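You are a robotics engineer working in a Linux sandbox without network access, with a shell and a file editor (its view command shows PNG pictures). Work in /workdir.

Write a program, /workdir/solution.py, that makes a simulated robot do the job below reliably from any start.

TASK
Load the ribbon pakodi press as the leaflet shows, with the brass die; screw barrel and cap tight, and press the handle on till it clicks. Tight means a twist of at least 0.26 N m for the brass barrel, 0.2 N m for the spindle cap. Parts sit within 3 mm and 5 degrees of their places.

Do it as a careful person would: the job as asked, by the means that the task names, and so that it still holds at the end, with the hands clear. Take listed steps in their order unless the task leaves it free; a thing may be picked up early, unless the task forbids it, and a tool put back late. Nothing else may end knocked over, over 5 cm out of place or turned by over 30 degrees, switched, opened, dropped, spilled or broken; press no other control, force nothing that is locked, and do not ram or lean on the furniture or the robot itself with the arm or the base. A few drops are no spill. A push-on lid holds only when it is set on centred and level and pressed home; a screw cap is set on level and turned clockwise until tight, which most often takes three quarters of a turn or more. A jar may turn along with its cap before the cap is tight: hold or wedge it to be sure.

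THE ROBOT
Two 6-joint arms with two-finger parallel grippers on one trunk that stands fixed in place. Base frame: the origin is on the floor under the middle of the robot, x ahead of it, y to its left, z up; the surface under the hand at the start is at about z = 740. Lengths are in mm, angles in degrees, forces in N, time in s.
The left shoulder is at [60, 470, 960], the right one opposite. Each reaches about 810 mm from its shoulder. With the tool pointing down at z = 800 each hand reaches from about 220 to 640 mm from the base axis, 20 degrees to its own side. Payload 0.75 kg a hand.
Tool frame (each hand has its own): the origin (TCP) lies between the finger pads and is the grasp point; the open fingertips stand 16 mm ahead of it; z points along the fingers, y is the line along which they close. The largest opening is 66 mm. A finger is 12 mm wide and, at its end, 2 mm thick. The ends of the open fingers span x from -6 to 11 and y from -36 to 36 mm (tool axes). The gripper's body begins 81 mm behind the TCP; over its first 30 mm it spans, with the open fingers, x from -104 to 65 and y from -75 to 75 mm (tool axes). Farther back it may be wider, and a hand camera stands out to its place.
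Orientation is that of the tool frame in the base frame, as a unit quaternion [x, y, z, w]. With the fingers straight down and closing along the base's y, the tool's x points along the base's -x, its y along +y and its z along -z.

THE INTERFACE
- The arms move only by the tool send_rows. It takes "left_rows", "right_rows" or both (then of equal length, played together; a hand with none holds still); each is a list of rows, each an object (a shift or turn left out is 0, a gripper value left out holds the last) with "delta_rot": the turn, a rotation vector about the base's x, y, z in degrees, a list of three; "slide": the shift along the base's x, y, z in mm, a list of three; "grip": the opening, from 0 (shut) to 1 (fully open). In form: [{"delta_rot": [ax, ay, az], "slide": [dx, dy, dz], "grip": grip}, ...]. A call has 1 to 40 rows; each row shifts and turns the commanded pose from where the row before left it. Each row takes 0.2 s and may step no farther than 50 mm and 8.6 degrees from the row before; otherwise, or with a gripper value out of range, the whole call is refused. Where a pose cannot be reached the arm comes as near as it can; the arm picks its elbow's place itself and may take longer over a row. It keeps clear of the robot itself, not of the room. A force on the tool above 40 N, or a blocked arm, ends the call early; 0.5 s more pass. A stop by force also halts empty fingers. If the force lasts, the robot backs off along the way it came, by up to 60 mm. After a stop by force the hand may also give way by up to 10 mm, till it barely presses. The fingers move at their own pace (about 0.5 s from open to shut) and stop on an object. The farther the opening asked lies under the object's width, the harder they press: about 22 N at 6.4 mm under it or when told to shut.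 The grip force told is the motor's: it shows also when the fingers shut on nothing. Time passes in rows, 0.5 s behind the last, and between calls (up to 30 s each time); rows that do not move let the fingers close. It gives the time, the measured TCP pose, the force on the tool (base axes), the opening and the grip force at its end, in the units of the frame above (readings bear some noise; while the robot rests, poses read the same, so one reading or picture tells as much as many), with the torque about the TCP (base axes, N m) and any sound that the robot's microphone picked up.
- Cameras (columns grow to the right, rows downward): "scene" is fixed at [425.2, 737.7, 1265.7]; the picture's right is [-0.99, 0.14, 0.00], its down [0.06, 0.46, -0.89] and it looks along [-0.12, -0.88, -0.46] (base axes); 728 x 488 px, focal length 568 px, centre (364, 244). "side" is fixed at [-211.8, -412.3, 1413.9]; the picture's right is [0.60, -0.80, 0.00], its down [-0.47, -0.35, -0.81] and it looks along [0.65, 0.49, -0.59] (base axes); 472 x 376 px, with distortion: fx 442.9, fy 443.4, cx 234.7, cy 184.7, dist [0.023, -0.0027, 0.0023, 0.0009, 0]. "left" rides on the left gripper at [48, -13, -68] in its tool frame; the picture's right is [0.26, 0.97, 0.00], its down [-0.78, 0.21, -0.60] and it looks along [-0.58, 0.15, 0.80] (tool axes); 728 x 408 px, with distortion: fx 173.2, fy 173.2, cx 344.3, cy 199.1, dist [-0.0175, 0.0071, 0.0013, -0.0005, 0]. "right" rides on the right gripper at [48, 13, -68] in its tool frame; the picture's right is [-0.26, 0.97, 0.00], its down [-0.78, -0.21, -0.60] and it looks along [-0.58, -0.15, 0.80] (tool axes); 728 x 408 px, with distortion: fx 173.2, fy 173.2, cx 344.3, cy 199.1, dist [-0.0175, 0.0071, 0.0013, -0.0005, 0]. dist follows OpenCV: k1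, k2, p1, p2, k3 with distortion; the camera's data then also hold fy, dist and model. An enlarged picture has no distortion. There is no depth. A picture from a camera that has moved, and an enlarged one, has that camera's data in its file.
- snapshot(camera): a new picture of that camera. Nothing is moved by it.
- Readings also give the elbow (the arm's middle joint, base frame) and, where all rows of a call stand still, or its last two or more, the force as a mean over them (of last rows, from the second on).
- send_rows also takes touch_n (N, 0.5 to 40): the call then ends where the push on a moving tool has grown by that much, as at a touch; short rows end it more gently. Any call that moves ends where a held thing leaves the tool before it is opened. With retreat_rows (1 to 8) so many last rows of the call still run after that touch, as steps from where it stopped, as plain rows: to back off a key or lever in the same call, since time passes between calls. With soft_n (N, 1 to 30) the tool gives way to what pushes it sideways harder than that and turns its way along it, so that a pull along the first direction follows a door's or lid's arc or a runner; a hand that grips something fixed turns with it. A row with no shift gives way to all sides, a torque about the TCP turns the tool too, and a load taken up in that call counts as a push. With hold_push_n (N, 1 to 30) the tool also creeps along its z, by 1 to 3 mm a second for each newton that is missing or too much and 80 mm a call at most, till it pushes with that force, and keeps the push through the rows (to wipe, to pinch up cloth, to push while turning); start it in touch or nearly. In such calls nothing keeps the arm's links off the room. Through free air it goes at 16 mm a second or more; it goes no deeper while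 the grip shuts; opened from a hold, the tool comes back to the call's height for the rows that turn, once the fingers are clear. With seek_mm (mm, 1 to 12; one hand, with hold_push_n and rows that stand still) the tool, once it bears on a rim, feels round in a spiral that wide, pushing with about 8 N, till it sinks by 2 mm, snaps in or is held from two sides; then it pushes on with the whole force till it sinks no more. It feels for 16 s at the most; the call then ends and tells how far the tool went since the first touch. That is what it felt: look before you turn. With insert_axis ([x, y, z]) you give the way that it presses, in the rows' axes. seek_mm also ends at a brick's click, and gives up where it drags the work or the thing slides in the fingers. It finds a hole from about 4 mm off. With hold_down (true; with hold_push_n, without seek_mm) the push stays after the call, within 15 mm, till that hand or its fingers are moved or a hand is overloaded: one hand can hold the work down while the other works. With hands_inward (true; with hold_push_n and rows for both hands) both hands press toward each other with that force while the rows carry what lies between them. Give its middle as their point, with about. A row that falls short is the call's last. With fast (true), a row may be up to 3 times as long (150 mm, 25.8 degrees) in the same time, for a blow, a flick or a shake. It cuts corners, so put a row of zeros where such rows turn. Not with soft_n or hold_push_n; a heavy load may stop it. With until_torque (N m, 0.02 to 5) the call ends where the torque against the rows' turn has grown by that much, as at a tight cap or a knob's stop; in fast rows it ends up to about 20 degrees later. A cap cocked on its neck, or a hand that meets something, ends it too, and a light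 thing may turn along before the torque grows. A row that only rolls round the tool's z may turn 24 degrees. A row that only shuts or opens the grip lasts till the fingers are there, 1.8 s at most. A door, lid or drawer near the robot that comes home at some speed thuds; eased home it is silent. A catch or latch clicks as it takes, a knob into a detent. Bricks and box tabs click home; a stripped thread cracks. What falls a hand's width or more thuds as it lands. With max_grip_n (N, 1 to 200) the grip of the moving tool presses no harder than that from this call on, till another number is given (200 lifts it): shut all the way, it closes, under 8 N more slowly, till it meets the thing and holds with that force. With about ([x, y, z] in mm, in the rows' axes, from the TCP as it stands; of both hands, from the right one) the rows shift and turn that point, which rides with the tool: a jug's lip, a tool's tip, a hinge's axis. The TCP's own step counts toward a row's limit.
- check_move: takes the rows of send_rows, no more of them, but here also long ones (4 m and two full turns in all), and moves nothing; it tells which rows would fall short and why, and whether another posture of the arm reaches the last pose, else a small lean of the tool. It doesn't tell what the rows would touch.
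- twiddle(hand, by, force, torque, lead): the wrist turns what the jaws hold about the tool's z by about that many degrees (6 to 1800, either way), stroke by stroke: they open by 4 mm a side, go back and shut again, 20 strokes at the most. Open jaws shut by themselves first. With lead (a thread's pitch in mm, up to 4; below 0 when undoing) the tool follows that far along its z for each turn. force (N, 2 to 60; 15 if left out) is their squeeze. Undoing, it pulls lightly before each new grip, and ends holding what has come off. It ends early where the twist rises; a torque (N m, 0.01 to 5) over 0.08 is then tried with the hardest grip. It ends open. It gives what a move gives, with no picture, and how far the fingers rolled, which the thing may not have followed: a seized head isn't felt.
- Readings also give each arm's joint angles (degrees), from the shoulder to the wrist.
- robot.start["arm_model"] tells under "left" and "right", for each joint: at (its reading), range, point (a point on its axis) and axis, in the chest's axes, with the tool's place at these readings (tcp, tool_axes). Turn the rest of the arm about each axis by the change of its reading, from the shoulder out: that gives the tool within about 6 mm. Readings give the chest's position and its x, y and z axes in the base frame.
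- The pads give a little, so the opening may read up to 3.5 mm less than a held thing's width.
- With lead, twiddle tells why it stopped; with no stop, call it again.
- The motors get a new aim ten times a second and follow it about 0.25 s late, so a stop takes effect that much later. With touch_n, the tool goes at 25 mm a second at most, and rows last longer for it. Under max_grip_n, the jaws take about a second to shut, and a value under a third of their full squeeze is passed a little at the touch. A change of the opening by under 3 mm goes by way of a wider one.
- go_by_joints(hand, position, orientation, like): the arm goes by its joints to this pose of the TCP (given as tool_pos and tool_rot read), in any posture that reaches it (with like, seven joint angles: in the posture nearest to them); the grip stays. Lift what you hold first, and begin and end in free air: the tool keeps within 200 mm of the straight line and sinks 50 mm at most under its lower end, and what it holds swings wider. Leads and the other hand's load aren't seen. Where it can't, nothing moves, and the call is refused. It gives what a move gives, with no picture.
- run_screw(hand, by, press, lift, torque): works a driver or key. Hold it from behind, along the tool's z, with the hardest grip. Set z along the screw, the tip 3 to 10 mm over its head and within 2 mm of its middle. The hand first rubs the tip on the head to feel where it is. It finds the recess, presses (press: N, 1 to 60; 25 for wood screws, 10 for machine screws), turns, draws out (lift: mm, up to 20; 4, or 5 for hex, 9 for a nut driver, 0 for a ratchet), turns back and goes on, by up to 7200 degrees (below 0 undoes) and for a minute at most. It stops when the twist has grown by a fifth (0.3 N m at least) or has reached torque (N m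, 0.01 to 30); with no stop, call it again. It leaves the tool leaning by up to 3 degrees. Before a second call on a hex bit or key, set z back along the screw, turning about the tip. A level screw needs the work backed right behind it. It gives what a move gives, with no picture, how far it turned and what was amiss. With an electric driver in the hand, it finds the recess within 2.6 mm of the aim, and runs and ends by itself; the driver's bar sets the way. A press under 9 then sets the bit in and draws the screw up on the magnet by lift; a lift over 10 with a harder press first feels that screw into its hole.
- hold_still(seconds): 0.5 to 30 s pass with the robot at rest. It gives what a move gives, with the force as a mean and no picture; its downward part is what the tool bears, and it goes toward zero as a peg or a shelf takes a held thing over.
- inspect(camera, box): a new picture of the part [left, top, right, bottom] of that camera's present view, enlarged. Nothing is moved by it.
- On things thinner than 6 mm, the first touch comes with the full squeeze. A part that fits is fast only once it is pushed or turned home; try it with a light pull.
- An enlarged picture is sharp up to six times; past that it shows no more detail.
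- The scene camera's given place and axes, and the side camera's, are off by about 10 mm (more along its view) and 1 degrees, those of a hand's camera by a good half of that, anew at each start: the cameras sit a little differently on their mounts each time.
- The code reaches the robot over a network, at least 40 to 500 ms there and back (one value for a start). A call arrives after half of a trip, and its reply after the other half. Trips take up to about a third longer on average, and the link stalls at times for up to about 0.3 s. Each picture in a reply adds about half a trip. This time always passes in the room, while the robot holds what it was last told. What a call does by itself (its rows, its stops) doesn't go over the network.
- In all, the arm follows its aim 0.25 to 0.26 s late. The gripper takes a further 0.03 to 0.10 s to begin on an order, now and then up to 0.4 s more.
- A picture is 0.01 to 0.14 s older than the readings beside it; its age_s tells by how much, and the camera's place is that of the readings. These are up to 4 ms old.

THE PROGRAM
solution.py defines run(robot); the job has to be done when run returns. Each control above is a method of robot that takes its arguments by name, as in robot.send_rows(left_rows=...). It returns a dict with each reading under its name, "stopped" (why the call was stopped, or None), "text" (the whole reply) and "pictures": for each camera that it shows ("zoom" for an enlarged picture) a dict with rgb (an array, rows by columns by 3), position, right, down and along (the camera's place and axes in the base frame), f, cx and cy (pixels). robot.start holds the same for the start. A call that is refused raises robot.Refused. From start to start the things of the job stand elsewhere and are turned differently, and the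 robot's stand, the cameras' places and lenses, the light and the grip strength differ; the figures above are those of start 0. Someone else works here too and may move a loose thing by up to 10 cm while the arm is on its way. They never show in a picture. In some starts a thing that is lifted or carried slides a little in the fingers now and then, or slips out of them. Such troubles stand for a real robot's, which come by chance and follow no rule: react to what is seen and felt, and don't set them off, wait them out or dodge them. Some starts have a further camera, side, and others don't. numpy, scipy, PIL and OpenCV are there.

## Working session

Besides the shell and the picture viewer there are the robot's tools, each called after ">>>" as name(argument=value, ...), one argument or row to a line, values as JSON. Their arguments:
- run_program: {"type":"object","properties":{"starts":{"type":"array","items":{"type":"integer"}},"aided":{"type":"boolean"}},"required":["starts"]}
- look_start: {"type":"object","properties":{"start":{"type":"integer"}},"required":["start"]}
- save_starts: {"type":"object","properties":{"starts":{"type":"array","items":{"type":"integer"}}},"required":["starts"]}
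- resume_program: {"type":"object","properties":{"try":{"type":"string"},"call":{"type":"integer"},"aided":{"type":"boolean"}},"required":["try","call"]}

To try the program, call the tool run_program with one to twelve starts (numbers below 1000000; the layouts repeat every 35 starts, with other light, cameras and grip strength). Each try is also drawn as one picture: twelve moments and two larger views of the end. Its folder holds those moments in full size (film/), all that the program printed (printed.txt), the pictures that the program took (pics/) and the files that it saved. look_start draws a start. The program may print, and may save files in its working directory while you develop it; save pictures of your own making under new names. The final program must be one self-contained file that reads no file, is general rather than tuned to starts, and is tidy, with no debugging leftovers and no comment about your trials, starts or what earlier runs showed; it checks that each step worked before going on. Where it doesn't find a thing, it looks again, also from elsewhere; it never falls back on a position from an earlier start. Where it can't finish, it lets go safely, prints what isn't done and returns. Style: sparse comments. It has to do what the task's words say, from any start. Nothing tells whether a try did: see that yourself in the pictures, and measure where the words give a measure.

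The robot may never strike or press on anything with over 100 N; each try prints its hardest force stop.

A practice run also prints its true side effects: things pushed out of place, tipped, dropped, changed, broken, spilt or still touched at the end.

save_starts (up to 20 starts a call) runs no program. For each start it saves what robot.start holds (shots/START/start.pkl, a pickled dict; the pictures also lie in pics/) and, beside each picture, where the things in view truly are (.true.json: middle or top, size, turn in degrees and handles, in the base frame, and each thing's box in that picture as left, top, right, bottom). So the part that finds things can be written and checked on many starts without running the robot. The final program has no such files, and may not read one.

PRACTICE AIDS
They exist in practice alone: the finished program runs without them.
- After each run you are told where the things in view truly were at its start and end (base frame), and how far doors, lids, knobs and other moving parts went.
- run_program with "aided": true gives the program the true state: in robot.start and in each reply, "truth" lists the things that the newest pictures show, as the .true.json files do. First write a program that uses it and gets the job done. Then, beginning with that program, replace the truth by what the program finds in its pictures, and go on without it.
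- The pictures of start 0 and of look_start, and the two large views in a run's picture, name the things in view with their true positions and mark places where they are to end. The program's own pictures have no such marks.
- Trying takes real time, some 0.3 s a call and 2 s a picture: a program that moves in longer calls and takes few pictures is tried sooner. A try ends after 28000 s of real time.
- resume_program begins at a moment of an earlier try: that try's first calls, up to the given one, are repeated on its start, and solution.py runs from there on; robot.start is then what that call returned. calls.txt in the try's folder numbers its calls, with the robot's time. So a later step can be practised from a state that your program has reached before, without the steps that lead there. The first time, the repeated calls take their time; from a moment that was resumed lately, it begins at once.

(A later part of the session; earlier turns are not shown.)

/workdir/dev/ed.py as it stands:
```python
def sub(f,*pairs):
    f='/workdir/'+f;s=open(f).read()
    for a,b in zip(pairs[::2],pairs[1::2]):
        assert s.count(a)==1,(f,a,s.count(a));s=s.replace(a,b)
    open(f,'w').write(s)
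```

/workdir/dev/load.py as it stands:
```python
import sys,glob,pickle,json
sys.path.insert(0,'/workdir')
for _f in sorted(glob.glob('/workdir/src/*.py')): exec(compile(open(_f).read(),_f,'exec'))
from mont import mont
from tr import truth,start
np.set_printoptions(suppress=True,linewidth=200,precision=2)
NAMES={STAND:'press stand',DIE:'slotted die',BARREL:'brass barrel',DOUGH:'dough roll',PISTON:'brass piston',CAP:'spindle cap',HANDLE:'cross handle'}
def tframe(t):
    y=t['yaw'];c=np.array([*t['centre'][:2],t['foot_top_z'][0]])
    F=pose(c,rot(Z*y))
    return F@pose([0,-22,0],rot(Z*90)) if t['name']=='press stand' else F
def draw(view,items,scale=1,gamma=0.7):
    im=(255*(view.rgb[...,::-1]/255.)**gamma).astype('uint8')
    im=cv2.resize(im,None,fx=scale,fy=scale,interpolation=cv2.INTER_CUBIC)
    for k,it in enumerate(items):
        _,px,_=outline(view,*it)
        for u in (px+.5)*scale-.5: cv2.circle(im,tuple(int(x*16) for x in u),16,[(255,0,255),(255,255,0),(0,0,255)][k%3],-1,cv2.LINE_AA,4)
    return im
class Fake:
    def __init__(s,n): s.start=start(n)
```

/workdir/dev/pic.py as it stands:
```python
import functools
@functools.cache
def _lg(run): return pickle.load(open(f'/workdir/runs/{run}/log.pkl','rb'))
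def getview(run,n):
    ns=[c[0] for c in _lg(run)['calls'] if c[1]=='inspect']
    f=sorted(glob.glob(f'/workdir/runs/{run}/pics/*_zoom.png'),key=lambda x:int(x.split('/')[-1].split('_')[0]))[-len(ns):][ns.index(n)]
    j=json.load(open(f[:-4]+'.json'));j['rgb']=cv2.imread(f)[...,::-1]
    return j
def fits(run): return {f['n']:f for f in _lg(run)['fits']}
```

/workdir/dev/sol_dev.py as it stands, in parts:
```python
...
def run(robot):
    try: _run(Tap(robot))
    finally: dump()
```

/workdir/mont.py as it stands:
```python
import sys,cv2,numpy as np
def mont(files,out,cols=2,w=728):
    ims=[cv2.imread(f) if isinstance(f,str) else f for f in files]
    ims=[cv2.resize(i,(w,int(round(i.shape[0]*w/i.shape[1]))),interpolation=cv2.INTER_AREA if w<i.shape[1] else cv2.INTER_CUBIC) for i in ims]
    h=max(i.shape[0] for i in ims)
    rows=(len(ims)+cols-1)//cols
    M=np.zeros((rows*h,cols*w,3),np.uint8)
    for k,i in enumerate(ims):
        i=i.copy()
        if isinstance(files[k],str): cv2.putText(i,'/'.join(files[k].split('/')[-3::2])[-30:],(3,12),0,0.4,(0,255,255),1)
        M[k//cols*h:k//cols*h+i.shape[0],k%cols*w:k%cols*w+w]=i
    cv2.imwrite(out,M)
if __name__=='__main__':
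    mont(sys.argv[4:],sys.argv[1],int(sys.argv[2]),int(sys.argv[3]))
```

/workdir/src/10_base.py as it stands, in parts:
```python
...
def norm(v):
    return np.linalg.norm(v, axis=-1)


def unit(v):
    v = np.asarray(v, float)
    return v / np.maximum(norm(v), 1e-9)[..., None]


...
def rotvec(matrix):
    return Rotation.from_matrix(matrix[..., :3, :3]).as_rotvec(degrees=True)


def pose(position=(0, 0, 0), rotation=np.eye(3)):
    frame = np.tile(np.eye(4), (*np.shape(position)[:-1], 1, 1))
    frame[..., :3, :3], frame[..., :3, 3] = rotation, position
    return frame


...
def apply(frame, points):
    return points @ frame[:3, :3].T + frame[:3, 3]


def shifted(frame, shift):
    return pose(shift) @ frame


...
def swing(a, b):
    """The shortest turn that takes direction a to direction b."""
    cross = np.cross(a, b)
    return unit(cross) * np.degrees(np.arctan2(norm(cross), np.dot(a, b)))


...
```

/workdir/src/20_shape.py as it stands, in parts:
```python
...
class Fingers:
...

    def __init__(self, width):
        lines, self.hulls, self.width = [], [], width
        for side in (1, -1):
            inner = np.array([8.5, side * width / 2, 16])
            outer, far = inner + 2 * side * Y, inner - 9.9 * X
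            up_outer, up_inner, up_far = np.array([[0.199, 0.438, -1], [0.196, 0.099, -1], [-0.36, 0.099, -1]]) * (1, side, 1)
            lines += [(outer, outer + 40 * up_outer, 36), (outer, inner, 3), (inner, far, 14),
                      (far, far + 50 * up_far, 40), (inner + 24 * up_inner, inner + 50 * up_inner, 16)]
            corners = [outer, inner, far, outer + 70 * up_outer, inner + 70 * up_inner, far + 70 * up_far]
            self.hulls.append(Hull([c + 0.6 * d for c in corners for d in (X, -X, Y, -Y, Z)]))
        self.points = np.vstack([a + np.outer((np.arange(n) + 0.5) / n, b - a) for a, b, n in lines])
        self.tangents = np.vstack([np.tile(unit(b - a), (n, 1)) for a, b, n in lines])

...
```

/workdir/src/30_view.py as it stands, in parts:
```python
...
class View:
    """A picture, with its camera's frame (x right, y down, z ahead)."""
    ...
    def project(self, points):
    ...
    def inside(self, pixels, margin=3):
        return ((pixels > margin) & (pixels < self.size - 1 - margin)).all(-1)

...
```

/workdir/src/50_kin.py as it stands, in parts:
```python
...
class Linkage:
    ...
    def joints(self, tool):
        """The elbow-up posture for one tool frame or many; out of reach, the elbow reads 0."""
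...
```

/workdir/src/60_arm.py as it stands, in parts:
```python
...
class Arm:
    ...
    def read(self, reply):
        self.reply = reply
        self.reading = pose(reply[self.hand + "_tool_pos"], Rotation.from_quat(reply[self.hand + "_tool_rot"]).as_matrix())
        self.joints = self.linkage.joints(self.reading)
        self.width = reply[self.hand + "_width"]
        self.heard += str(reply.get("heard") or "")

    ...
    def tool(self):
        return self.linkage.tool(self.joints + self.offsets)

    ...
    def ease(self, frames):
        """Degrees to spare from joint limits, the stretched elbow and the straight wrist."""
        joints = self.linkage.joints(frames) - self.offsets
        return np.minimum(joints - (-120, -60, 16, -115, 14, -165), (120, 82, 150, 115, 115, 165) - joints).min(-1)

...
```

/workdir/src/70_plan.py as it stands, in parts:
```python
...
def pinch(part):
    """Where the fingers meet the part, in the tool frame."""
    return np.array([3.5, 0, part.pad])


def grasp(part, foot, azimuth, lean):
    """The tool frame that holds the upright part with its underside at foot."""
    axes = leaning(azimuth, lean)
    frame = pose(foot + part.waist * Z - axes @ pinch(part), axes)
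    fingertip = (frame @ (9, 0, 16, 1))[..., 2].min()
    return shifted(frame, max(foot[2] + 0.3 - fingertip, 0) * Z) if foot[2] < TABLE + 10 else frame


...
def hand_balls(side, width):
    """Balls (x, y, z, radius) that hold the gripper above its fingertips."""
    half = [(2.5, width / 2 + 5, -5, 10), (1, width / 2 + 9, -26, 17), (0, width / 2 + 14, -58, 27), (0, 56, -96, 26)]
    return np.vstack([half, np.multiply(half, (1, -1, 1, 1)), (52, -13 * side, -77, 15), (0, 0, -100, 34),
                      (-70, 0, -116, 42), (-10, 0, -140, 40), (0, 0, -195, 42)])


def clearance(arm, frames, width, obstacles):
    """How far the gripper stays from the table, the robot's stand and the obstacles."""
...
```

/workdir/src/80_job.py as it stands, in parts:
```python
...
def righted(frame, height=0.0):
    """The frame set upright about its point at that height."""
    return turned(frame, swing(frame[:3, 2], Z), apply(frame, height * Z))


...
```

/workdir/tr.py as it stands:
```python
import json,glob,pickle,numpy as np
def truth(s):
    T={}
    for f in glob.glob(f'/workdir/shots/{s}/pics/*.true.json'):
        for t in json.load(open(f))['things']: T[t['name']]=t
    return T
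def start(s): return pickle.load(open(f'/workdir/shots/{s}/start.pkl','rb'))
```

```bash
cd /workdir && python3 - <<'E'
exec(open('dev/ed.py').read())
sub('src/20_shape.py','''    def __init__(self, width):
        lines''','''    middle = np.zeros(3)

    def __init__(self, width):
        lines''')
E
cat > dev/mock.py <<'E'
exec(open('/workdir/dev/load.py').read())
import traceback
class Mock:
    class Refused(Exception): pass
    def __init__(s,n):
        s.start=start(n);T=s.T=truth(n);s.P={p:tframe(T[k]) for p,k in NAMES.items()}
        s.A={h:Arm(s,h) for h in HANDS};s.F={h:s.A[h].tool for h in HANDS};s.w={h:66 for h in HANDS};s.held={h:None for h in HANDS}
        s.turn={BARREL:0,CAP:0};s.on=[];s.t=0;s.worst={};s.note=[]
        s.extra=[(*T['sev die']['centre'][:2],25,770)];s.leaf=[]
        if 'leaflet' in T:
            L=tframe(T['leaflet']);ax=L[:3,1]*np.sign(L[0,1])
            s.leaf=[(*(L[:3,3]+u*L[:3,0]+d*ax)[:2],20,740+top) for u in range(-190,191,20) for d,top in((-76,50),(-30,120),(10,190),(60,270))]
    def rec(s,k,v):
        if v<s.worst.get(k,(1e9,))[0]: s.worst[k]=(round(float(v)),(s.job.part.name[-3:] if s.job.part else '-'))
    def send_rows(s,left_rows=None,right_rows=None,**k):
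        h='left' if left_rows else 'right';rows=left_rows or right_rows;assert 0<len(rows)<=40;M=.1;heard=None;a=s.A[h]
        json.dumps(rows)
        for r in rows:
            sl,dr=np.array(r.get('slide',[0,0,0.])),np.array(r.get('delta_rot',[0,0,0.]));assert norm(sl)<=50 and norm(dr)<=8.6
            F=s.F[h]=pose(s.F[h][:3,3]+sl,rot(dr)@s.F[h][:3,:3]);s.t+=.2
            if s.held[h]:
                p,H=s.held[h];G=F@H
                if p not in s.on:
                    s.P[p]=G
                    if p.twist and norm((G-s.P[STAND])[:2,3])<3 and G[2,3]<TABLE+p.mouth-p.dip: s.on.append(p)
                    if p is HANDLE and norm((G-s.P[STAND])[:2,3])<3 and G[2,3]<TABLE+p.seat: heard='snap'
                if p in s.on:
                    s.turn[p]=min(s.turn[p]-dr[2],1080);s.P[p]=shifted(s.P[STAND],(p.seat+6-s.turn[p]/180)*Z);M=.7 if s.turn[p]==1080 else .1
            if 'grip' in r:
                w=r['grip']*66;s.w[h]=w
                if s.held[h] and w>s.held[h][0].width:
                    p=s.held[h][0];s.held[h]=None
                    if norm((s.P[p]-s.P[STAND])[:2,3])<3:
                        if not p.twist: s.on.append(p);s.P[p][:3,3]=s.P[STAND][:3,3]+p.seat*Z
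                    else: s.P[p]=righted(s.P[p]);s.P[p][2,3]=TABLE;s.note.append('relay '+p.name[-6:])
                elif not s.held[h]:
                    for p in ORDER:
                        if w<p.width and norm(apply(s.P[p],p.waist*Z)-apply(F,pinch(p)))<12: s.held[h]=(p,inv(F)@s.P[p])
                if s.held[h]: s.w[h]=s.held[h][0].width-(5 if s.held[h][0] is DOUGH else 1)
            cur=s.job.part;near=norm((F-s.P[STAND])[:2,3])<40
            ob=np.array(s.extra+[(*apply(G,np.array([x,y,0]))[:2],rr,G[2,3]+t) for p,G in s.P.items() if p is not cur and not(near and (p is STAND or p in s.on)) for x,y,rr,t in p.bulk])
            s.rec('clear',clearance(a,F,s.w[h],ob));s.rec('ease',a.ease(F))
            if s.leaf: s.rec('leaf',clearance(a,shifted(F,0*Z),s.w[h],np.array(s.leaf)) if F[0,3]>480 and F[2,3]>800 else 99)
            if s.held[h] and not near and s.P[cur][2,3]>TABLE+45:
                G=s.P[cur];o=np.array(list(ob)+s.leaf);s.rec('load',np.hypot(np.maximum(norm(o[:,:2]-G[:2,3])-o[:,2]-(54 if cur is HANDLE else 28),0),np.maximum(G[2,3]-o[:,3],0)).min())
            B=[apply(s.F[x],hand_balls(s.A[x].side,66)[:,:3]) for x in HANDS];s.rec('hands',norm(B[0][:,None]-B[1]).min()-84)
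        s.t+=.8;rep={'stopped':None,'text':'','clock':s.t,'heard':heard}
        for x in HANDS: rep|={x+'_tool_pos':s.F[x][:3,3],x+'_tool_rot':Rotation.from_matrix(s.F[x][:3,:3]).as_quat(),x+'_width':s.w[x],x+'_gripper_force':20*bool(s.held[x]),x+'_moment':[0,0,M],x+'_wrist_force':[0,0,0]}
        return rep
def see(arm,shape,guess,spread,tilt,screens=(),above=0):
    p=next((p for p in ORDER if p.shape is shape),STAND);F=arm.robot.P[p].copy()
    if p not in (HANDLE,STAND): F[:3,:3]=rot(swing(unit(guess[:3,2]),F[:3,2]))@guess[:3,:3]
    pts=apply(guess,shape.points[shape.points[:,2]>above]);v=View(arm.lens,arm.camera);vis=v.inside(v.project(pts)).mean()
    arm.robot.rec('vis',100*vis)
    return (F,.6) if norm((F-guess)[:3,3])<3*spread+8 and vis>.4 else (guess,0)
Arm.see=see;Arm.find_mount=lambda s:1;Arm.aim=lambda s,j:shifted(s.linkage.tool(j),s.drift)
def read_table(arm):
    r=arm.robot;x,y=CELLS[...,0],CELLS[...,1];P=np.array([tframe(r.T[k])[:3,3] for k in NAMES.values()])
    bare=(x>P[:,0].min()-35)&(y>min(P[:,1].min()-50,-280))
    for o in r.extra+r.leaf+[(*r.T['steel saucer']['centre'][:2],50,0)]+[(*apply(G,np.array([a,b,0]))[:2],rr,0) for p,G in r.P.items() for a,b,rr,t in p.bulk]: bare&=norm(CELLS[...,:2]-o[:2])>o[2]
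    for o in r.leaf: bare&=~((abs(y-o[1])<20)&(x>o[0]))
    return bare,[]
def scan(arm,spots,shapes,doubt,*a): return [(.7,p,arm.robot.P[p].copy()) for p in shapes]
_ji=Job.__init__
def _init(s,r): _ji(s,r);r.job=s
Job.__init__=_init
_pk=Job.pick
def _pick(s,h,*a): h.arm.robot.note.append('%s%d/%.1f'%(h.arm.hand[0],h.lean,h.cost));_pk(s,h,*a)
Job.pick=_pick
def one(n):
    r=Mock(n)
    try: run(r)
    except Exception: traceback.print_exc(limit=-3)
    return '%2d %d t%d %s | %s'%(n,len(r.on),r.t,' '.join(r.note),' '.join('%s %d%s'%(k,*v) for k,v in r.worst.items() if v[0]<dict(clear=6,ease=0,leaf=25,load=15,hands=60,vis=60)[k]))
if __name__=='__main__':
    from multiprocessing import Pool
    with Pool(2) as p:
        for l in p.imap(one,[int(a) for a in sys.argv[1:]] or range(35)): print(l,flush=True)
E
export OMP_NUM_THREADS=1 OPENBLAS_NUM_THREADS=1; time python3 dev/mock.py 4 22
```

```text
 4 6 t678 l40/0.2 r40/0.2 l45/0.2 r40/0.1 r40/0.2 r10/0.6 | vis 52-
22 6 t728 l40/0.1 l40/0.1 l40/0.1 r40/0.1 relay piston l40/0.3 r30/0.3 relay le cap l35/0.5 l45/0.8 | vis 48-
real	0m6.912s
user	0m8.682s
sys	0m0.703s
```

```bash
cd /workdir && export OMP_NUM_THREADS=1 OPENBLAS_NUM_THREADS=1; time python3 dev/mock.py
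```

```text
 0 6 t720 l35/0.2 l40/0.1 r40/0.1 r40/0.1 r40/0.2 r35/0.3 | vis 52-
 1 6 t680 l20/0.2 l40/0.1 l35/0.1 r30/0.2 r35/0.3 r10/0.4 | ease -10- vis 48-
 2 3 t384 l40/0.4 r40/0.1 l55/0.3 | vis 26oll
 3 6 t689 l25/0.4 l40/0.1 l40/0.0 r40/0.1 r30/0.2 r20/0.3 | ease -4- hands 58- vis 49-
 4 6 t678 l40/0.2 r40/0.2 l45/0.2 r40/0.1 r40/0.2 r10/0.6 | vis 52-
 5 6 t686 l35/0.2 r35/0.1 l40/0.1 r40/0.1 r35/0.2 r40/0.3 | vis 53-
 6 6 t729 l40/0.1 l35/0.1 r40/0.1 r40/0.1 r35/0.2 r40/0.6 | vis 50-
 7 6 t704 l35/0.2 l40/0.1 l40/0.4 r25/0.2 r35/0.2 r25/0.3 | vis 52-
 8 6 t805 l40/0.2 l45/0.2 l50/0.2 r40/0.2 r40/0.2 r45/0.6 | vis 49oll
 9 6 t854 l35/0.1 l40/0.1 l40/0.0 l40/0.1 r50/0.5 r10/0.4 relay handle l40/0.3 | vis 52-
10 6 t697 l40/0.3 r40/0.1 l45/0.4 r30/0.2 r40/0.2 r25/0.3 | ease -7- vis 48-
11 6 t662 l40/0.1 l40/0.2 l40/0.1 r30/0.2 r30/0.3 r40/0.2 | ease -7- vis 54-
12 6 t735 l40/0.2 l40/0.2 l45/0.2 r40/0.2 r40/0.2 r35/0.2 | vis 54-
13 6 t732 l30/0.1 l40/0.0 l40/0.0 r40/0.1 r35/0.2 r0/0.4 relay handle r40/0.3 | vis 55-
14 5 t784 l40/0.2 l45/0.2 l50/0.3 r45/0.2 r45/0.5 r50/0.4 | vis 38dle
15 6 t689 l30/0.2 l40/0.0 l40/0.0 r40/0.2 r35/0.2 r30/0.2 | ease -1rel vis 50-
16 6 t703 l25/0.4 l35/0.1 l40/0.1 r40/0.1 r30/0.3 r20/2.2 | ease -4dle vis 53-
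17 6 t673 l35/0.1 l40/0.2 l40/0.1 r40/0.2 r40/0.2 r40/0.2 | vis 56-
18 6 t721 l40/0.2 l45/0.3 l50/0.2 r40/0.2 r40/0.2 r40/0.2 | vis 48oll
19 6 t705 l20/0.2 l35/0.3 l40/0.0 r30/0.2 l30/0.3 r40/0.2 | vis 49-
20 6 t687 l35/0.1 r40/0.2 l40/0.0 l40/0.2 r40/0.2 r40/0.3 | hands 52- vis 56-
21 6 t703 l40/0.2 l40/0.2 l45/0.1 r40/0.1 r30/0.2 r40/0.2 | vis 52-
22 6 t728 l40/0.1 l40/0.1 l40/0.1 r40/0.1 relay piston l40/0.3 r30/0.3 relay le cap l35/0.5 l45/0.8 | vis 48-
23 6 t718 l40/0.1 l40/0.1 r40/0.1 r40/0.1 r40/0.2 r0/0.4 relay handle r40/0.3 | vis 50-
24 6 t698 l25/0.3 l40/0.0 l40/0.0 r40/0.1 l40/0.2 l50/1.0 | vis 42dle
25 6 t781 l40/0.2 l40/0.1 l45/0.1 r25/0.2 l40/0.3 r30/0.2 | vis 53-
26 6 t796 r40/0.2 l45/0.2 r40/0.0 r40/0.1 r30/0.3 r40/0.2 | vis 49-
27 0 t16  | 
28 6 t698 l30/0.2 l40/0.1 l40/0.0 l40/0.1 l40/0.3 r40/1.6 relay handle l30/0.4 | ease -4- vis 56-
29 0 t16  | 
30 3 t547 r40/0.2 l50/0.5 l55/0.4 | hands 34- vis 31oll
31 6 t712 l45/0.3 r40/0.1 l50/0.3 r35/0.1 r35/0.2 r40/0.2 | vis 45oll
32 6 t753 l35/0.1 l40/0.1 l40/0.1 r40/0.1 r40/0.2 r0/0.4 relay handle r40/0.3 | vis 49-
33 6 t713 l35/0.2 l40/0.1 l45/0.1 r40/0.1 r35/0.3 r40/0.3 | vis 50-
34 1 t127 l55/0.7 l60/0.7 | clear -6die vis 26relTraceback (most recent call last):
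  File "/workdir/src/80_job.py", line 170, in prepare
    self.survey([STAND], doubt=12)
    ~~~~~~~~~~~^^^^^^^^^^^^^^^^^^^
  File "/workdir/src/80_job.py", line 57, in survey
    cells, spots = read_table(arm)
                   ~~~~~~~~~~^^^^^
  File "/workdir/dev/mock.py", line 60, in read_table
    for o in r.extra+r.leaf+[(*r.T['steel saucer']['centre'][:2],50,0)]+[(*apply(G,np.array([a,b,0]))[:2],rr,0) for p,G in r.P.items() for a,b,rr,t in p.bulk]: bare&=norm(CELLS[...,:2]-o[:2])>o[2]
                               ~~~^^^^^^^^^^^^^^^^
KeyError: 'steel saucer'
Traceback (most recent call last):
  File "/workdir/src/80_job.py", line 170, in prepare
    self.survey([STAND], doubt=12)
    ~~~~~~~~~~~^^^^^^^^^^^^^^^^^^^
  File "/workdir/src/80_job.py", line 57, in survey
    cells, spots = read_table(arm)
                   ~~~~~~~~~~^^^^^
  File "/workdir/dev/mock.py", line 60, in read_table
    for o in r.extra+r.leaf+[(*r.T['steel saucer']['centre'][:2],50,0)]+[(*apply(G,np.array([a,b,0]))[:2],rr,0) for p,G in r.P.items() for a,b,rr,t in p.bulk]: bare&=norm(CELLS[...,:2]-o[:2])>o[2]
                               ~~~^^^^^^^^^^^^^^^^
KeyError: 'steel saucer'

real	0m44.065s
user	1m25.330s
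sys	0m1.423s
```

>>> run_program(
  starts=[109,127,133,121],
)

```text
start 109: the program ran to its end; ended at 238 s after 197 calls; force stops 0; side effects: press barrel is still touched; picture: runs/015_start109/film.png
truly, at the start (base frame, mm): press stand middle [447.0, -121.0, 791.0], turned -98.0 degrees; slotted die middle [398.0, 138.0, 768.0], turned -93.0 degrees; dough roll middle [362.0, 232.0, 773.0], turned 152.0 degrees; brass piston middle [437.0, -470.0, 753.0], turned 69.0 degrees; brass barrel middle [487.0, 42.0, 785.0], turned -166.0 degrees; spindle cap middle [549.0, -420.0, 792.0], turned -125.0 degrees; cross handle middle [406.0, -299.0, 753.0], turned -152.0 degrees; sev die middle [393.0, 52.0, 768.0], turned -93.0 degrees; die rest middle [395.0, 95.0, 753.0], turned -93.0 degrees; steel saucer middle [520.0, 210.0, 746.0], turned -90.0 degrees
truly, at the end (base frame, mm): press stand middle [446.0, -120.0, 791.0], turned -97.0 degrees; slotted die middle [424.0, -118.0, 830.0], turned 178.0 degrees; dough roll middle [362.0, 232.0, 773.0], turned 152.0 degrees; brass piston middle [437.0, -470.0, 753.0], turned 69.0 degrees; brass barrel middle [425.0, -118.0, 881.0], turned -152.0 degrees; spindle cap middle [549.0, -420.0, 792.0], turned -125.0 degrees; cross handle middle [406.0, -299.0, 753.0], turned -152.0 degrees; sev die middle [393.0, 52.0, 768.0], turned -93.0 degrees; die rest middle [395.0, 95.0, 753.0], turned -93.0 degrees; leaflet middle [779.0, -192.0, 873.0], turned -93.0 degrees; steel saucer middle [520.0, 210.0, 746.0], turned -90.0 degrees
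Not done: the right arm was stopped: out of reach

start 127: the program ran to its end; ended at 182 s after 189 calls; force stops 0; side effects: none; picture: runs/015_start127/film.png
truly, at the start (base frame, mm): press stand middle [547.0, 141.0, 791.0], turned -175.0 degrees; slotted die middle [441.0, 412.0, 768.0], turned -90.0 degrees; dough roll middle [590.0, 284.0, 773.0], turned -72.0 degrees; brass piston middle [516.0, -177.0, 753.0], turned -94.0 degrees; brass barrel middle [420.0, -11.0, 785.0], turned -19.0 degrees; spindle cap middle [605.0, -175.0, 792.0], turned 123.0 degrees; cross handle middle [434.0, -83.0, 753.0], turned 177.0 degrees; sev die middle [442.0, 326.0, 768.0], turned -90.0 degrees; die rest middle [441.0, 369.0, 753.0], turned -90.0 degrees; steel saucer middle [570.0, 410.0, 746.0], turned -90.0 degrees
truly, at the end (base frame, mm): press stand middle [547.0, 141.0, 791.0], turned -175.0 degrees; slotted die middle [545.0, 163.0, 830.0], turned 1.0 degrees; dough roll middle [590.0, 284.0, 773.0], turned -72.0 degrees; brass piston middle [516.0, -177.0, 753.0], turned -94.0 degrees; brass barrel middle [518.0, -36.0, 767.0], turned 11.0 degrees; spindle cap middle [605.0, -175.0, 792.0], turned 123.0 degrees; cross handle middle [434.0, -83.0, 753.0], turned 177.0 degrees; sev die middle [442.0, 326.0, 768.0], turned -90.0 degrees; leaflet middle [787.0, 61.0, 873.0], turned -96.0 degrees; die rest middle [441.0, 369.0, 753.0], turned -90.0 degrees
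Not done: the left arm was stopped: stopped in row 9 (left hand): the held thing left the tool; the commanded pose is now the measured one

start 133: the program ran to its end; ended at 457 s after 354 calls; force stops 0; side effects: press piston is still touched; picture: runs/015_start133/film.png
truly, at the start (base frame, mm): press stand middle [479.0, 111.0, 791.0], turned -170.0 degrees; slotted die middle [334.0, 403.0, 768.0], turned -86.0 degrees; dough roll middle [547.0, 461.0, 773.0], turned 62.0 degrees; brass piston middle [330.0, 91.0, 753.0], turned 83.0 degrees; brass barrel middle [303.0, 199.0, 785.0], turned -162.0 degrees; spindle cap middle [434.0, -48.0, 792.0], turned 76.0 degrees; cross handle middle [589.0, -130.0, 753.0], turned -62.0 degrees; sev die middle [340.0, 317.0, 768.0], turned -86.0 degrees; die rest middle [337.0, 360.0, 753.0], turned -86.0 degrees; steel saucer middle [559.0, 392.0, 746.0], turned -110.0 degrees; leaflet middle [745.0, 137.0, 873.0], turned -88.0 degrees
truly, at the end (base frame, mm): press stand middle [479.0, 111.0, 791.0], turned -170.0 degrees; slotted die middle [476.0, 133.0, 830.0], turned 124.0 degrees; dough roll middle [475.0, 132.0, 865.0], turned -83.0 degrees; brass piston middle [476.0, 133.0, 916.0], turned -22.0 degrees; brass barrel middle [475.0, 133.0, 877.0], turned -174.0 degrees; spindle cap middle [434.0, -48.0, 792.0], turned 76.0 degrees; cross handle middle [589.0, -130.0, 753.0], turned -62.0 degrees; sev die middle [340.0, 317.0, 768.0], turned -86.0 degrees; leaflet middle [745.0, 137.0, 873.0], turned -88.0 degrees; die rest middle [337.0, 360.0, 753.0], turned -86.0 degrees; steel saucer middle [559.0, 392.0, 746.0], turned -110.0 degrees
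Not done: the piston is not seen in the hand

start 121: the program ran to its end; ended at 274 s after 163 calls; force stops 0; side effects: none; picture: runs/015_start121/film.png
truly, at the start (base frame, mm): press stand middle [334.0, -140.0, 791.0], turned -122.0 degrees; slotted die middle [277.0, 234.0, 768.0], turned -92.0 degrees; dough roll middle [327.0, 325.0, 773.0], turned 30.0 degrees; brass piston middle [499.0, -414.0, 753.0], turned 16.0 degrees; brass barrel middle [365.0, 92.0, 785.0], turned -70.0 degrees; spindle cap middle [351.0, -317.0, 792.0], turned 99.0 degrees; cross handle middle [245.0, -368.0, 753.0], turned 21.0 degrees; sev die middle [273.0, 148.0, 768.0], turned -92.0 degrees; die rest middle [275.0, 191.0, 753.0], turned -92.0 degrees; steel saucer middle [420.0, 210.0, 746.0], turned -90.0 degrees; leaflet middle [678.0, -91.0, 873.0], turned -92.0 degrees
truly, at the end (base frame, mm): press stand middle [334.0, -140.0, 791.0], turned -122.0 degrees; slotted die middle [277.0, 234.0, 768.0], turned -92.0 degrees; dough roll middle [327.0, 325.0, 773.0], turned 30.0 degrees; brass piston middle [499.0, -414.0, 753.0], turned 16.0 degrees; brass barrel middle [365.0, 92.0, 785.0], turned -70.0 degrees; spindle cap middle [351.0, -317.0, 792.0], turned 99.0 degrees; cross handle middle [245.0, -368.0, 753.0], turned 21.0 degrees; steel saucer middle [420.0, 210.0, 746.0], turned -90.0 degrees; empty tin middle [560.0, 610.0, 763.0], turned -90.0 degrees; die rest middle [275.0, 191.0, 753.0], turned -92.0 degrees; sev die middle [273.0, 148.0, 768.0], turned -92.0 degrees
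Not done: the views of the stand disagree
```

```bash
cd /workdir/runs && tail -14 015_start127/log.txt | cut -c1-220; echo; grep -E "##" 015_start109/log.txt | cut -c1-250 | tail -14; tail -9 015_start109/log.txt | cut -c1-420
```

```text
180 fit barrel 0.58 at 422.0 -6.6 739.1 d -0.4 0.4 -0.3 tilt 0.2 0.2 yaw -0.0
181 l t171 n5 p 422.4 -3.8 818.7 az -95.2 err -0.2 -0.3 -0.2 / -0.2 0.0 -0.2 F -0 -0 3 M 0.08 0.13 -0.15 w 66.0 0.0 
182 fit barrel 0.53 at 422.3 -6.6 740.3 d 0.0 0.3 1.2 tilt -0.1 0.1 yaw 0.1
183 l t173 n2 p 422.2 -3.3 817.9 az -95.2 err -0.5 -0.2 -2.2 / 0.0 0.2 -0.2 F 6 -5 -3 M 0.04 -0.15 0.09 w 66.0 0.0 
184 l t174 n2 p 421.8 -3.2 818.2 az -94.8 err -0.9 -0.1 -1.9 / 0.1 0.6 0.2 F 3 -2 -3 M -0.02 0.13 -0.04 w 66.0 0.1 
185 l t175 n2 p 422.6 -2.8 818.8 az -94.8 err -0.1 0.2 -1.3 / 0.3 0.4 0.2 F -1 -0 -5 M -0.10 -0.09 0.12 w 66.0 0.1 
186 l t176 n2 p 422.7 -2.6 819.2 az -95.1 err 0.1 0.2 0.4 / 0.3 0.2 -0.1 F -2 0 -1 M 0.03 -0.13 0.09 w 54.7 33.6 {'max_grip_n': 200}
187 l t179 n7 p 421.9 -1.8 864.1 az -95.1 err -0.8 1.3 -6.0 / 0.7 0.2 -0.1 F 0 -0 -7 M -0.07 -0.09 0.12 w 54.7 33.2 
188 fit barrel 0.56 at 421.6 -5.1 785.2 d 0.3 -0.0 -0.0 tilt 0.2 0.0 yaw -94.8
188 ## pick [<left lean 40 az -95 cost 0.09>] -> None 
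189 TEXT stopped in row 9 (left hand): the held thing left the tool; the commanded pose is now the measured one | stopped in row 9 (left hand): the held thing left the tool; the commanded pose is now the measured one
189 l t182 n14 p 447.7 24.7 975.2 az -94.1 err -98.4 -146.1 15.9 / 0.3 -0.2 -9.1 F 0 -1 2 M 0.07 0.04 -0.05 w 0.0 25.6 
189 ## TROUBLE in insert the left arm was stopped: stopped in row 9 (left hand): the held thing left the tool; the commanded pose is now the measured one
189 cpu 14

100 ## pick [<left lean 40 az 30 cost 0.21>] -> None 
122 ## insert [] -> None 
126 ## fit_part [brass die] -> None 
126 ## direct_way [barrel] -> <right lean 40 az 25 cost 0.16> 
148 ## pick [<right lean 40 az 25 cost 0.16>] -> None 
165 ## insert [] -> None 
170 ## follow_press [(424.2 -120.5 838.1)] -> 5.99 yaw 112
174 ## stroke [(425.2 -121.6 838.4) 90.00 45 4 0.46] -> [0.19 0.11] 
179 ## follow_press [(424.8 -120.6 838.5)] -> 5.44 yaw 112
182 ## stroke [(425.4 -121.5 837.9) 90.00 45 4 0.46] -> [0.18 0.10] 
187 ## follow_press [(426.5 -118.2 839.1)] -> 4.68 yaw 112
191 ## stroke [(423.7 -121.4 837.6) 90.00 45 4 0.46] -> [0.16 0.16] 
196 ## follow_press [(424.6 -120.3 836.5)] -> 3.59 yaw 112
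197 ## TROUBLE in screw the right arm was stopped: out of reach
194 TEXT None | right hand out of reach, approached as far as the arm can: row 10 (row 10: joint 5 at its end (1 is at the shoulder); short by 4.0 mm and 6.0 degrees)
194 r t237 n27 p 411.0 -141.7 896.6 az -103.3 err -16.6 -19.7 -19.6 / -0.2 0.9 106.7 F 11 10 -0 M 0.00 -0.07 -0.03 w 65.9 0.2 
195 fit barrel 0.68 at 425.0 -120.7 836.1 d 0.4 -0.4 -0.3 tilt 0.0 0.0 yaw 0.4
196 fit Lathed 0.68 at 425.2 -120.5 740.6 d 0.1 0.2 -0.4 tilt -0.0 -0.0 yaw 112.2
196 ## follow_press [(424.6 -120.3 836.5)] -> 3.59 yaw 112
197 TEXT None | right hand out of reach, approached as far as the arm can: row 1 (row 1: joint 5 at its end (1 is at the shoulder); short by 4.0 mm and 2.0 degrees)
197 r t238 n37 p 410.2 -142.5 896.1 az -104.6 err -17.9 -20.0 -19.7 / 0.2 0.6 105.4 F 12 10 -1 M -0.15 0.14 -0.03 w 65.9 0.1 
197 ## TROUBLE in screw the right arm was stopped: out of reach
197 cpu 15
```

```bash
cd /workdir/runs && grep -E "##|seen|fit " 015_start121/log.txt | cut -c1-150 | sed -n 9,24p; echo;  grep -E "stroke" 015_start133/log.txt | tail -3 | cut -c1-200; tail -12 015_start133/log.txt | cut -c1-200
```

```text
30 seen stand 0.73 294.2 -126.8 736.9 tilt -0.1 1.4 yaw 86.5
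30 seen stand 0.73 294.2 -126.8 736.9 tilt -0.1 1.4 yaw 86.5
30 seen stand 0.73 294.2 -126.8 736.9 tilt -0.1 1.4 yaw 86.5
43 ## survey [[stand]] -> None {'stand': '294 -127 737'}
46 fit stand 0.77 at 321.0 -121.1 741.3 d 26.9 5.7 4.4 tilt 0.7 0.0 yaw 88.0
48 fit stand 0.75 at 316.1 -130.8 744.8 d -5.0 -8.6 3.5 tilt -1.1 0.2 yaw 86.5
50 fit stand 0.80 at 315.0 -124.6 740.4 d -1.4 4.5 -4.4 tilt 0.3 0.6 yaw 86.8
52 fit stand 0.80 at 314.5 -122.5 739.8 d -1.5 2.5 -0.6 tilt 0.8 0.8 yaw 87.1
56 fit stand 0.53 at 318.0 -123.8 742.0 d 23.8 3.0 5.1 tilt 0.1 -1.2 yaw 86.1
58 fit stand 0.83 at 323.0 -136.0 738.5 d 6.9 -12.0 -3.6 tilt -2.0 -3.3 yaw 90.3
60 fit stand 0.76 at 322.8 -125.6 741.8 d 5.0 7.2 3.6 tilt 0.1 -2.5 yaw 92.2
63 fit stand 0.79 at 312.7 -132.6 740.1 d -6.3 -6.7 -1.6 tilt -2.7 -1.8 yaw 91.8
65 ## TROUBLE in calibrate the views of the stand disagree
77 seen stand 0.73 296.0 -127.9 741.2 tilt -0.4 1.1 yaw 86.4
77 seen stand 0.73 296.0 -127.9 741.2 tilt -0.4 1.1 yaw 86.4
77 seen stand 0.73 296.0 -127.9 741.2 tilt -0.4 1.1 yaw 86.4

274 ## stroke [(468.7 109.3 831.8) 90.00 10 4 0.51] -> [0.16 0.20 0.21 0.18 0.20 0.18 0.13 0.08 0.11] 
284 ## stroke [(468.9 109.5 831.2) 90.00 10 4 0.52] -> [0.17 0.29 0.53] 
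293 ## stroke [(468.2 109.9 830.8) 20 4 5 0.62] -> [0.59 0.74] 
345 fit piston 0.63 at 468.6 108.2 944.9 d -0.0 0.1 -0.1 tilt 0.2 -0.4 yaw -89.9
346 fit Lathed 0.56 at 468.5 110.7 739.7 d 0.4 1.0 -0.1 tilt 0.3 -0.1 yaw 37.2
347 fit piston 0.63 at 468.6 108.2 944.9 d -0.0 -0.0 0.0 tilt 0.2 -0.4 yaw -89.9
348 fit Lathed 0.53 at 468.9 110.2 739.7 d 0.6 0.3 0.0 tilt 0.1 -0.2 yaw 37.2
349 l t452 n3 p 467.6 113.0 956.2 az -90.1 err -0.4 -0.2 1.0 / -0.0 -0.0 -0.0 F 0 0 2 M 0.14 0.13 -0.07 w 13.0 27.7 
350 fit piston 0.62 at 468.0 109.6 926.8 d -0.0 0.1 0.0 tilt 0.2 -0.5 yaw -89.9
351 fit Lathed 0.52 at 468.8 109.5 739.7 d 0.5 -0.3 0.0 tilt -0.0 -0.2 yaw 37.2
352 l t456 n9 p 468.7 113.0 932.3 az -90.0 err 0.8 0.0 -0.9 / 0.0 -0.0 0.1 F 0 -0 1 M 0.13 0.11 -0.08 w 13.0 27.0 
353 fit piston 0.23 at 468.1 114.0 904.3 d -1.0 4.4 1.5 tilt 0.1 -0.9 yaw -90.1
354 fit piston 0.28 at 467.1 117.4 915.9 d -1.9 7.8 13.1 tilt 1.1 0.4 yaw -90.3
354 ## TROUBLE in insert the piston is not seen in the hand
354 cpu 18
```

```bash
cd /workdir/runs && awk '$1>=166 && $1<=194' 015_start109/log.txt | grep " r t" | cut -c1-130; python3 - <<'E'
exec(open('/workdir/dev/load.py').read());exec(open('/workdir/dev/pic.py').read())
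R='015_start121';L=_lg(R);C={c[0]:c for c in L['calls']}
for n in (46,48,50,52,56,58,60,63):
    h='left' if n<54 else 'right';print(n,C[n-1][3][h+'_joint angles'])
print(start(0)['arm_model']['right']['range'])
a=Arm(Fake(0),'right')
for az in range(-40,130,15):
    F=grasp(BARREL,np.array([425,-120,838.]),az,40);print(az,a.linkage.joints(F),a.ease(F))
E
```

```text
166 r t193 n1 p 423.0 -120.8 921.7 az -19.1 err -0.2 -0.1 0.2 / -0.1 0.0 -0.1 F -2 -2 -3 M 0.23 0.01 0.17 w 54.0 33.3 
167 r t194 n2 p 423.5 -121.3 922.1 az -19.1 err 0.3 -0.6 0.6 / -0.2 -0.1 -0.1 F -1 -2 -2 M 0.14 0.04 0.07 w 65.9 0.0 {'max_grip_n'
168 r t200 n27 p 426.7 -123.2 919.5 az -210.0 err -0.5 -0.9 1.6 / 0.2 0.4 -0.0 F -8 -5 -1 M 0.10 -0.10 -0.09 w 65.9 0.0 
171 r t202 n2 p 428.0 -122.9 918.0 az -209.7 err -0.2 0.4 -0.2 / 0.2 0.4 0.3 F -5 -4 1 M -0.01 0.15 0.07 w 65.9 0.1 
172 r t203 n2 p 428.1 -122.9 917.9 az -209.7 err 0.1 -0.0 -0.1 / 0.2 0.4 0.3 F -10 -4 0 M 0.14 -0.07 -0.12 w 55.1 32.9 {'max_grip_
173 r t206 n9 p 425.9 -124.4 917.8 az -254.7 err -0.4 0.1 3.9 / 0.1 0.1 -0.0 F 3 0 4 M -0.16 0.34 0.19 w 55.1 33.5 
174 r t208 n8 p 423.7 -124.1 917.9 az 60.6 err -0.3 0.4 4.0 / 0.4 0.0 0.3 F 1 -0 1 M 0.05 0.35 0.11 w 55.1 33.2 
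175 r t208 n1 p 423.4 -124.4 917.7 az 60.6 err -0.3 -0.3 -0.2 / -0.1 0.0 0.0 F -4 -3 1 M 0.01 -0.18 -0.15 w 55.1 32.4 
176 r t210 n2 p 423.9 -124.0 918.5 az 60.7 err 0.2 0.1 0.6 / -0.1 -0.1 0.1 F -1 -2 -2 M 0.06 -0.10 -0.08 w 65.9 0.1 {'max_grip_n':
177 r t213 n15 p 427.6 -123.6 918.8 az -210.0 err -0.2 -1.3 0.6 / 0.0 -0.1 0.0 F -8 -4 -2 M 0.09 -0.09 -0.09 w 65.9 0.0 
180 r t215 n2 p 428.0 -122.8 918.7 az -209.7 err 0.4 0.8 -0.1 / -0.0 -0.2 0.3 F -3 -3 1 M 0.00 -0.07 0.01 w 55.1 33.2 {'max_grip_n
181 r t217 n9 p 426.2 -124.6 918.7 az -254.7 err -0.2 -0.3 4.1 / -0.1 0.1 0.1 F 2 -2 3 M -0.23 0.31 0.18 w 55.1 32.6 
182 r t220 n8 p 425.2 -121.8 919.7 az 60.4 err 1.1 2.4 5.1 / 0.7 0.0 0.1 F 1 -1 0 M 0.06 0.29 0.10 w 55.1 33.1 
183 r t220 n1 p 424.9 -122.0 919.6 az 60.4 err -0.3 -0.2 -0.1 / -0.1 -0.1 -0.0 F -5 -4 -2 M 0.02 -0.17 -0.17 w 55.1 33.0 
184 r t221 n2 p 426.7 -121.0 922.0 az 60.2 err 1.4 0.8 2.3 / -0.1 -0.3 -0.2 F -2 -1 -0 M -0.04 0.06 0.10 w 65.9 0.1 {'max_grip_n':
185 r t225 n15 p 425.4 -117.8 921.9 az 30.2 err 1.9 2.1 3.1 / 0.6 -0.3 0.2 F -2 -4 0 M 0.14 0.04 0.01 w 65.9 0.1 
188 r t226 n2 p 421.1 -123.6 916.9 az 30.0 err 0.3 -0.4 -0.5 / 0.0 0.1 0.0 F 4 5 -2 M -0.08 0.12 -0.12 w 65.9 0.1 
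189 r t228 n2 p 420.7 -123.6 916.8 az 29.8 err -0.4 0.0 -0.1 / 0.3 -0.1 -0.2 F 4 4 1 M 0.21 0.02 0.06 w 54.8 32.2 {'max_grip_n': 2
190 r t230 n9 p 420.1 -120.2 916.3 az -14.0 err 0.1 0.6 3.4 / -0.1 -0.4 1.1 F -2 -4 4 M -0.02 -0.06 0.16 w 54.8 33.1 
191 r t232 n8 p 421.9 -117.3 915.7 az -59.1 err 0.3 1.0 2.8 / 0.0 -0.4 1.1 F -0 -3 4 M -0.01 -0.05 0.16 w 54.8 32.7 
192 r t233 n1 p 421.9 -117.2 915.7 az -59.1 err -0.0 0.1 0.0 / -0.1 -0.1 -0.0 F 6 9 4 M -0.24 0.16 -0.14 w 54.4 32.8 
193 r t234 n2 p 420.1 -118.2 912.6 az -59.0 err -1.8 -0.9 -3.1 / -0.1 0.3 0.0 F 4 5 0 M -0.18 0.02 -0.05 w 65.9 0.1 {'max_grip_n':
194 r t237 n27 p 411.0 -141.7 896.6 az -103.3 err -16.6 -19.7 -19.6 / -0.2 0.9 106.7 F 11 10 -0 M 0.00 -0.07 -0.03 w 65.9 0.2 
46 [81.2, 37.8, 0.0, 74.1, -61.8, 46.0, 87.8]
48 [56.1, 36.7, 0.0, 76.1, 62.5, 43.1, -88.3]
50 [68.4, 38.1, 0.0, 60.8, 0.9, 50.9, -1.9]
52 [77.1, 51.9, 0.0, 35.0, -24.9, 77.1, 59.3]
56 [63.4, 10.2, 0.0, 100.9, -15.2, 63.9, 74.3]
58 [41.6, -4.5, 0.0, 139.3, 99.9, 27.2, -122.1]
60 [50.0, 6.7, 0.0, 106.2, 12.4, 57.0, -50.5]
63 [67.3, -4.6, 0.0, 140.9, -110.2, 23.3, 128.2]
[[-175.0, 175.0], [-104.0, 70.0], [0.0, 0.0], [2.0, 178.0], [-175.0, 175.0], [-105.0, 126.0], [-175.0, 175.0]]
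-40 [ 58.72  47.27  61.55 -40.02  81.09 108.73] 33.91007449021794
-25 [ 58.81  40.76  73.02 -43.51  68.15 101.4 ] 41.242919461567496
-10 [ 57.75  35.    82.78 -46.51  55.09  93.  ] 41.08517727304218
5 [ 55.37  30.16  90.65 -47.87  41.88  82.22] 27.876881545808736
20 [ 51.65  26.56  96.31 -44.24  28.91  65.72] 14.909146545358105
35 [ 46.85  24.55  99.39 -24.9   18.27  32.92] 4.271535089310731
50 [ 41.6   24.38  99.64  18.59  17.13 -24.28] 3.1308340928798444
65 [ 36.68  26.1   97.03  42.54  26.81 -61.75] 12.81220238034275
80 [ 32.74  29.45  91.79  47.76  39.62 -79.96] 25.619682644027115
95 [ 30.13  34.1   84.27  46.91  52.84 -91.38] 38.83501825113173
110 [  28.85   39.72   74.81   44.08   65.92 -100.06] 42.28364226857023
125 [  28.76   46.11   63.63   40.63   78.88 -107.52] 35.89335235986315
```

```bash
cd /workdir && cat > /tmp/a.py <<'E'
exec(open('/workdir/dev/load.py').read());exec(open('/workdir/dev/pic.py').read())
C={c[0]:c for c in _lg('015_start109')['calls']};print(C[194][3]['right_joint angles'])
R='015_start121';L=_lg(R);C={c[0]:c for c in L['calls']};Fs=fits(R);A={h:Arm(Fake(0),h) for h in HANDS}
S=[]
for n,f in Fs.items():
    if f['name']!='stand': continue
    h=C[n][2]['camera'];tool=f['screens'][-1][2];S.append((h,A[h].linkage.joints(tool),inv(tool)@f['F'],f['score']))
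g=righted(Fs[50]['F'])
def misfit(values):
    stand = g @ pose(values[12:15], rot(values[15] * Z))
    errors = [values[:12] / np.tile([1.5, 0.4, 0.4, 4, 2, 3], 2), [(stand[2, 3] - TABLE) / 2]]
    for h, joints, seen,_ in S[:8]:
        error = inv(stand) @ A[h].linkage.tool(joints + values[:12].reshape(2, 6)[HANDS.index(h)]) @ seen
        errors += [apply(error, 90 * Z) - 90 * Z, rotvec(error) / 0.3]
    return np.concatenate(errors)
v=least_squares(misfit,np.zeros(16),loss="soft_l1", f_scale=2).x;print(v);print(np.c_[misfit(v)[13:].reshape(-1,6),[s[3] for s in S[:8]]])
E
python3 /tmp/a.py; grep mount runs/015_start121/log.txt
```

```text
[50.3, 62.6, 0.0, 26.8, -20.3, 125.4, 147.1]
[-0.47  0.21  0.07  0.93 -0.95 -1.16 -0.79  0.29 -0.33  1.13  1.03  3.48 -4.82 -0.86 -0.2   0.5 ]
[[  0.09  -0.14   0.51  -0.17   0.74  -0.55   0.77]
 [  0.42   0.04   0.04   0.06   1.1   -0.51   0.75]
 [  0.38   0.07  -0.61   0.21   0.84  -0.37   0.8 ]
 [  0.08   0.05  -0.41  -0.19   0.44   0.07   0.8 ]
 [  0.14   0.94  -0.19   0.1   -1.64 -19.97   0.53]
 [ -0.31  -0.37  -0.07   1.06   0.05   1.1    0.83]
 [ -0.38  -0.29   0.46  -0.28   0.23   1.96   0.76]
 [ -0.42  -0.21   0.31   0.16   0.6    1.08   0.79]]
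12 ## find_mount [] -> 0.76 
18 ## find_mount [] -> 0.80 
```

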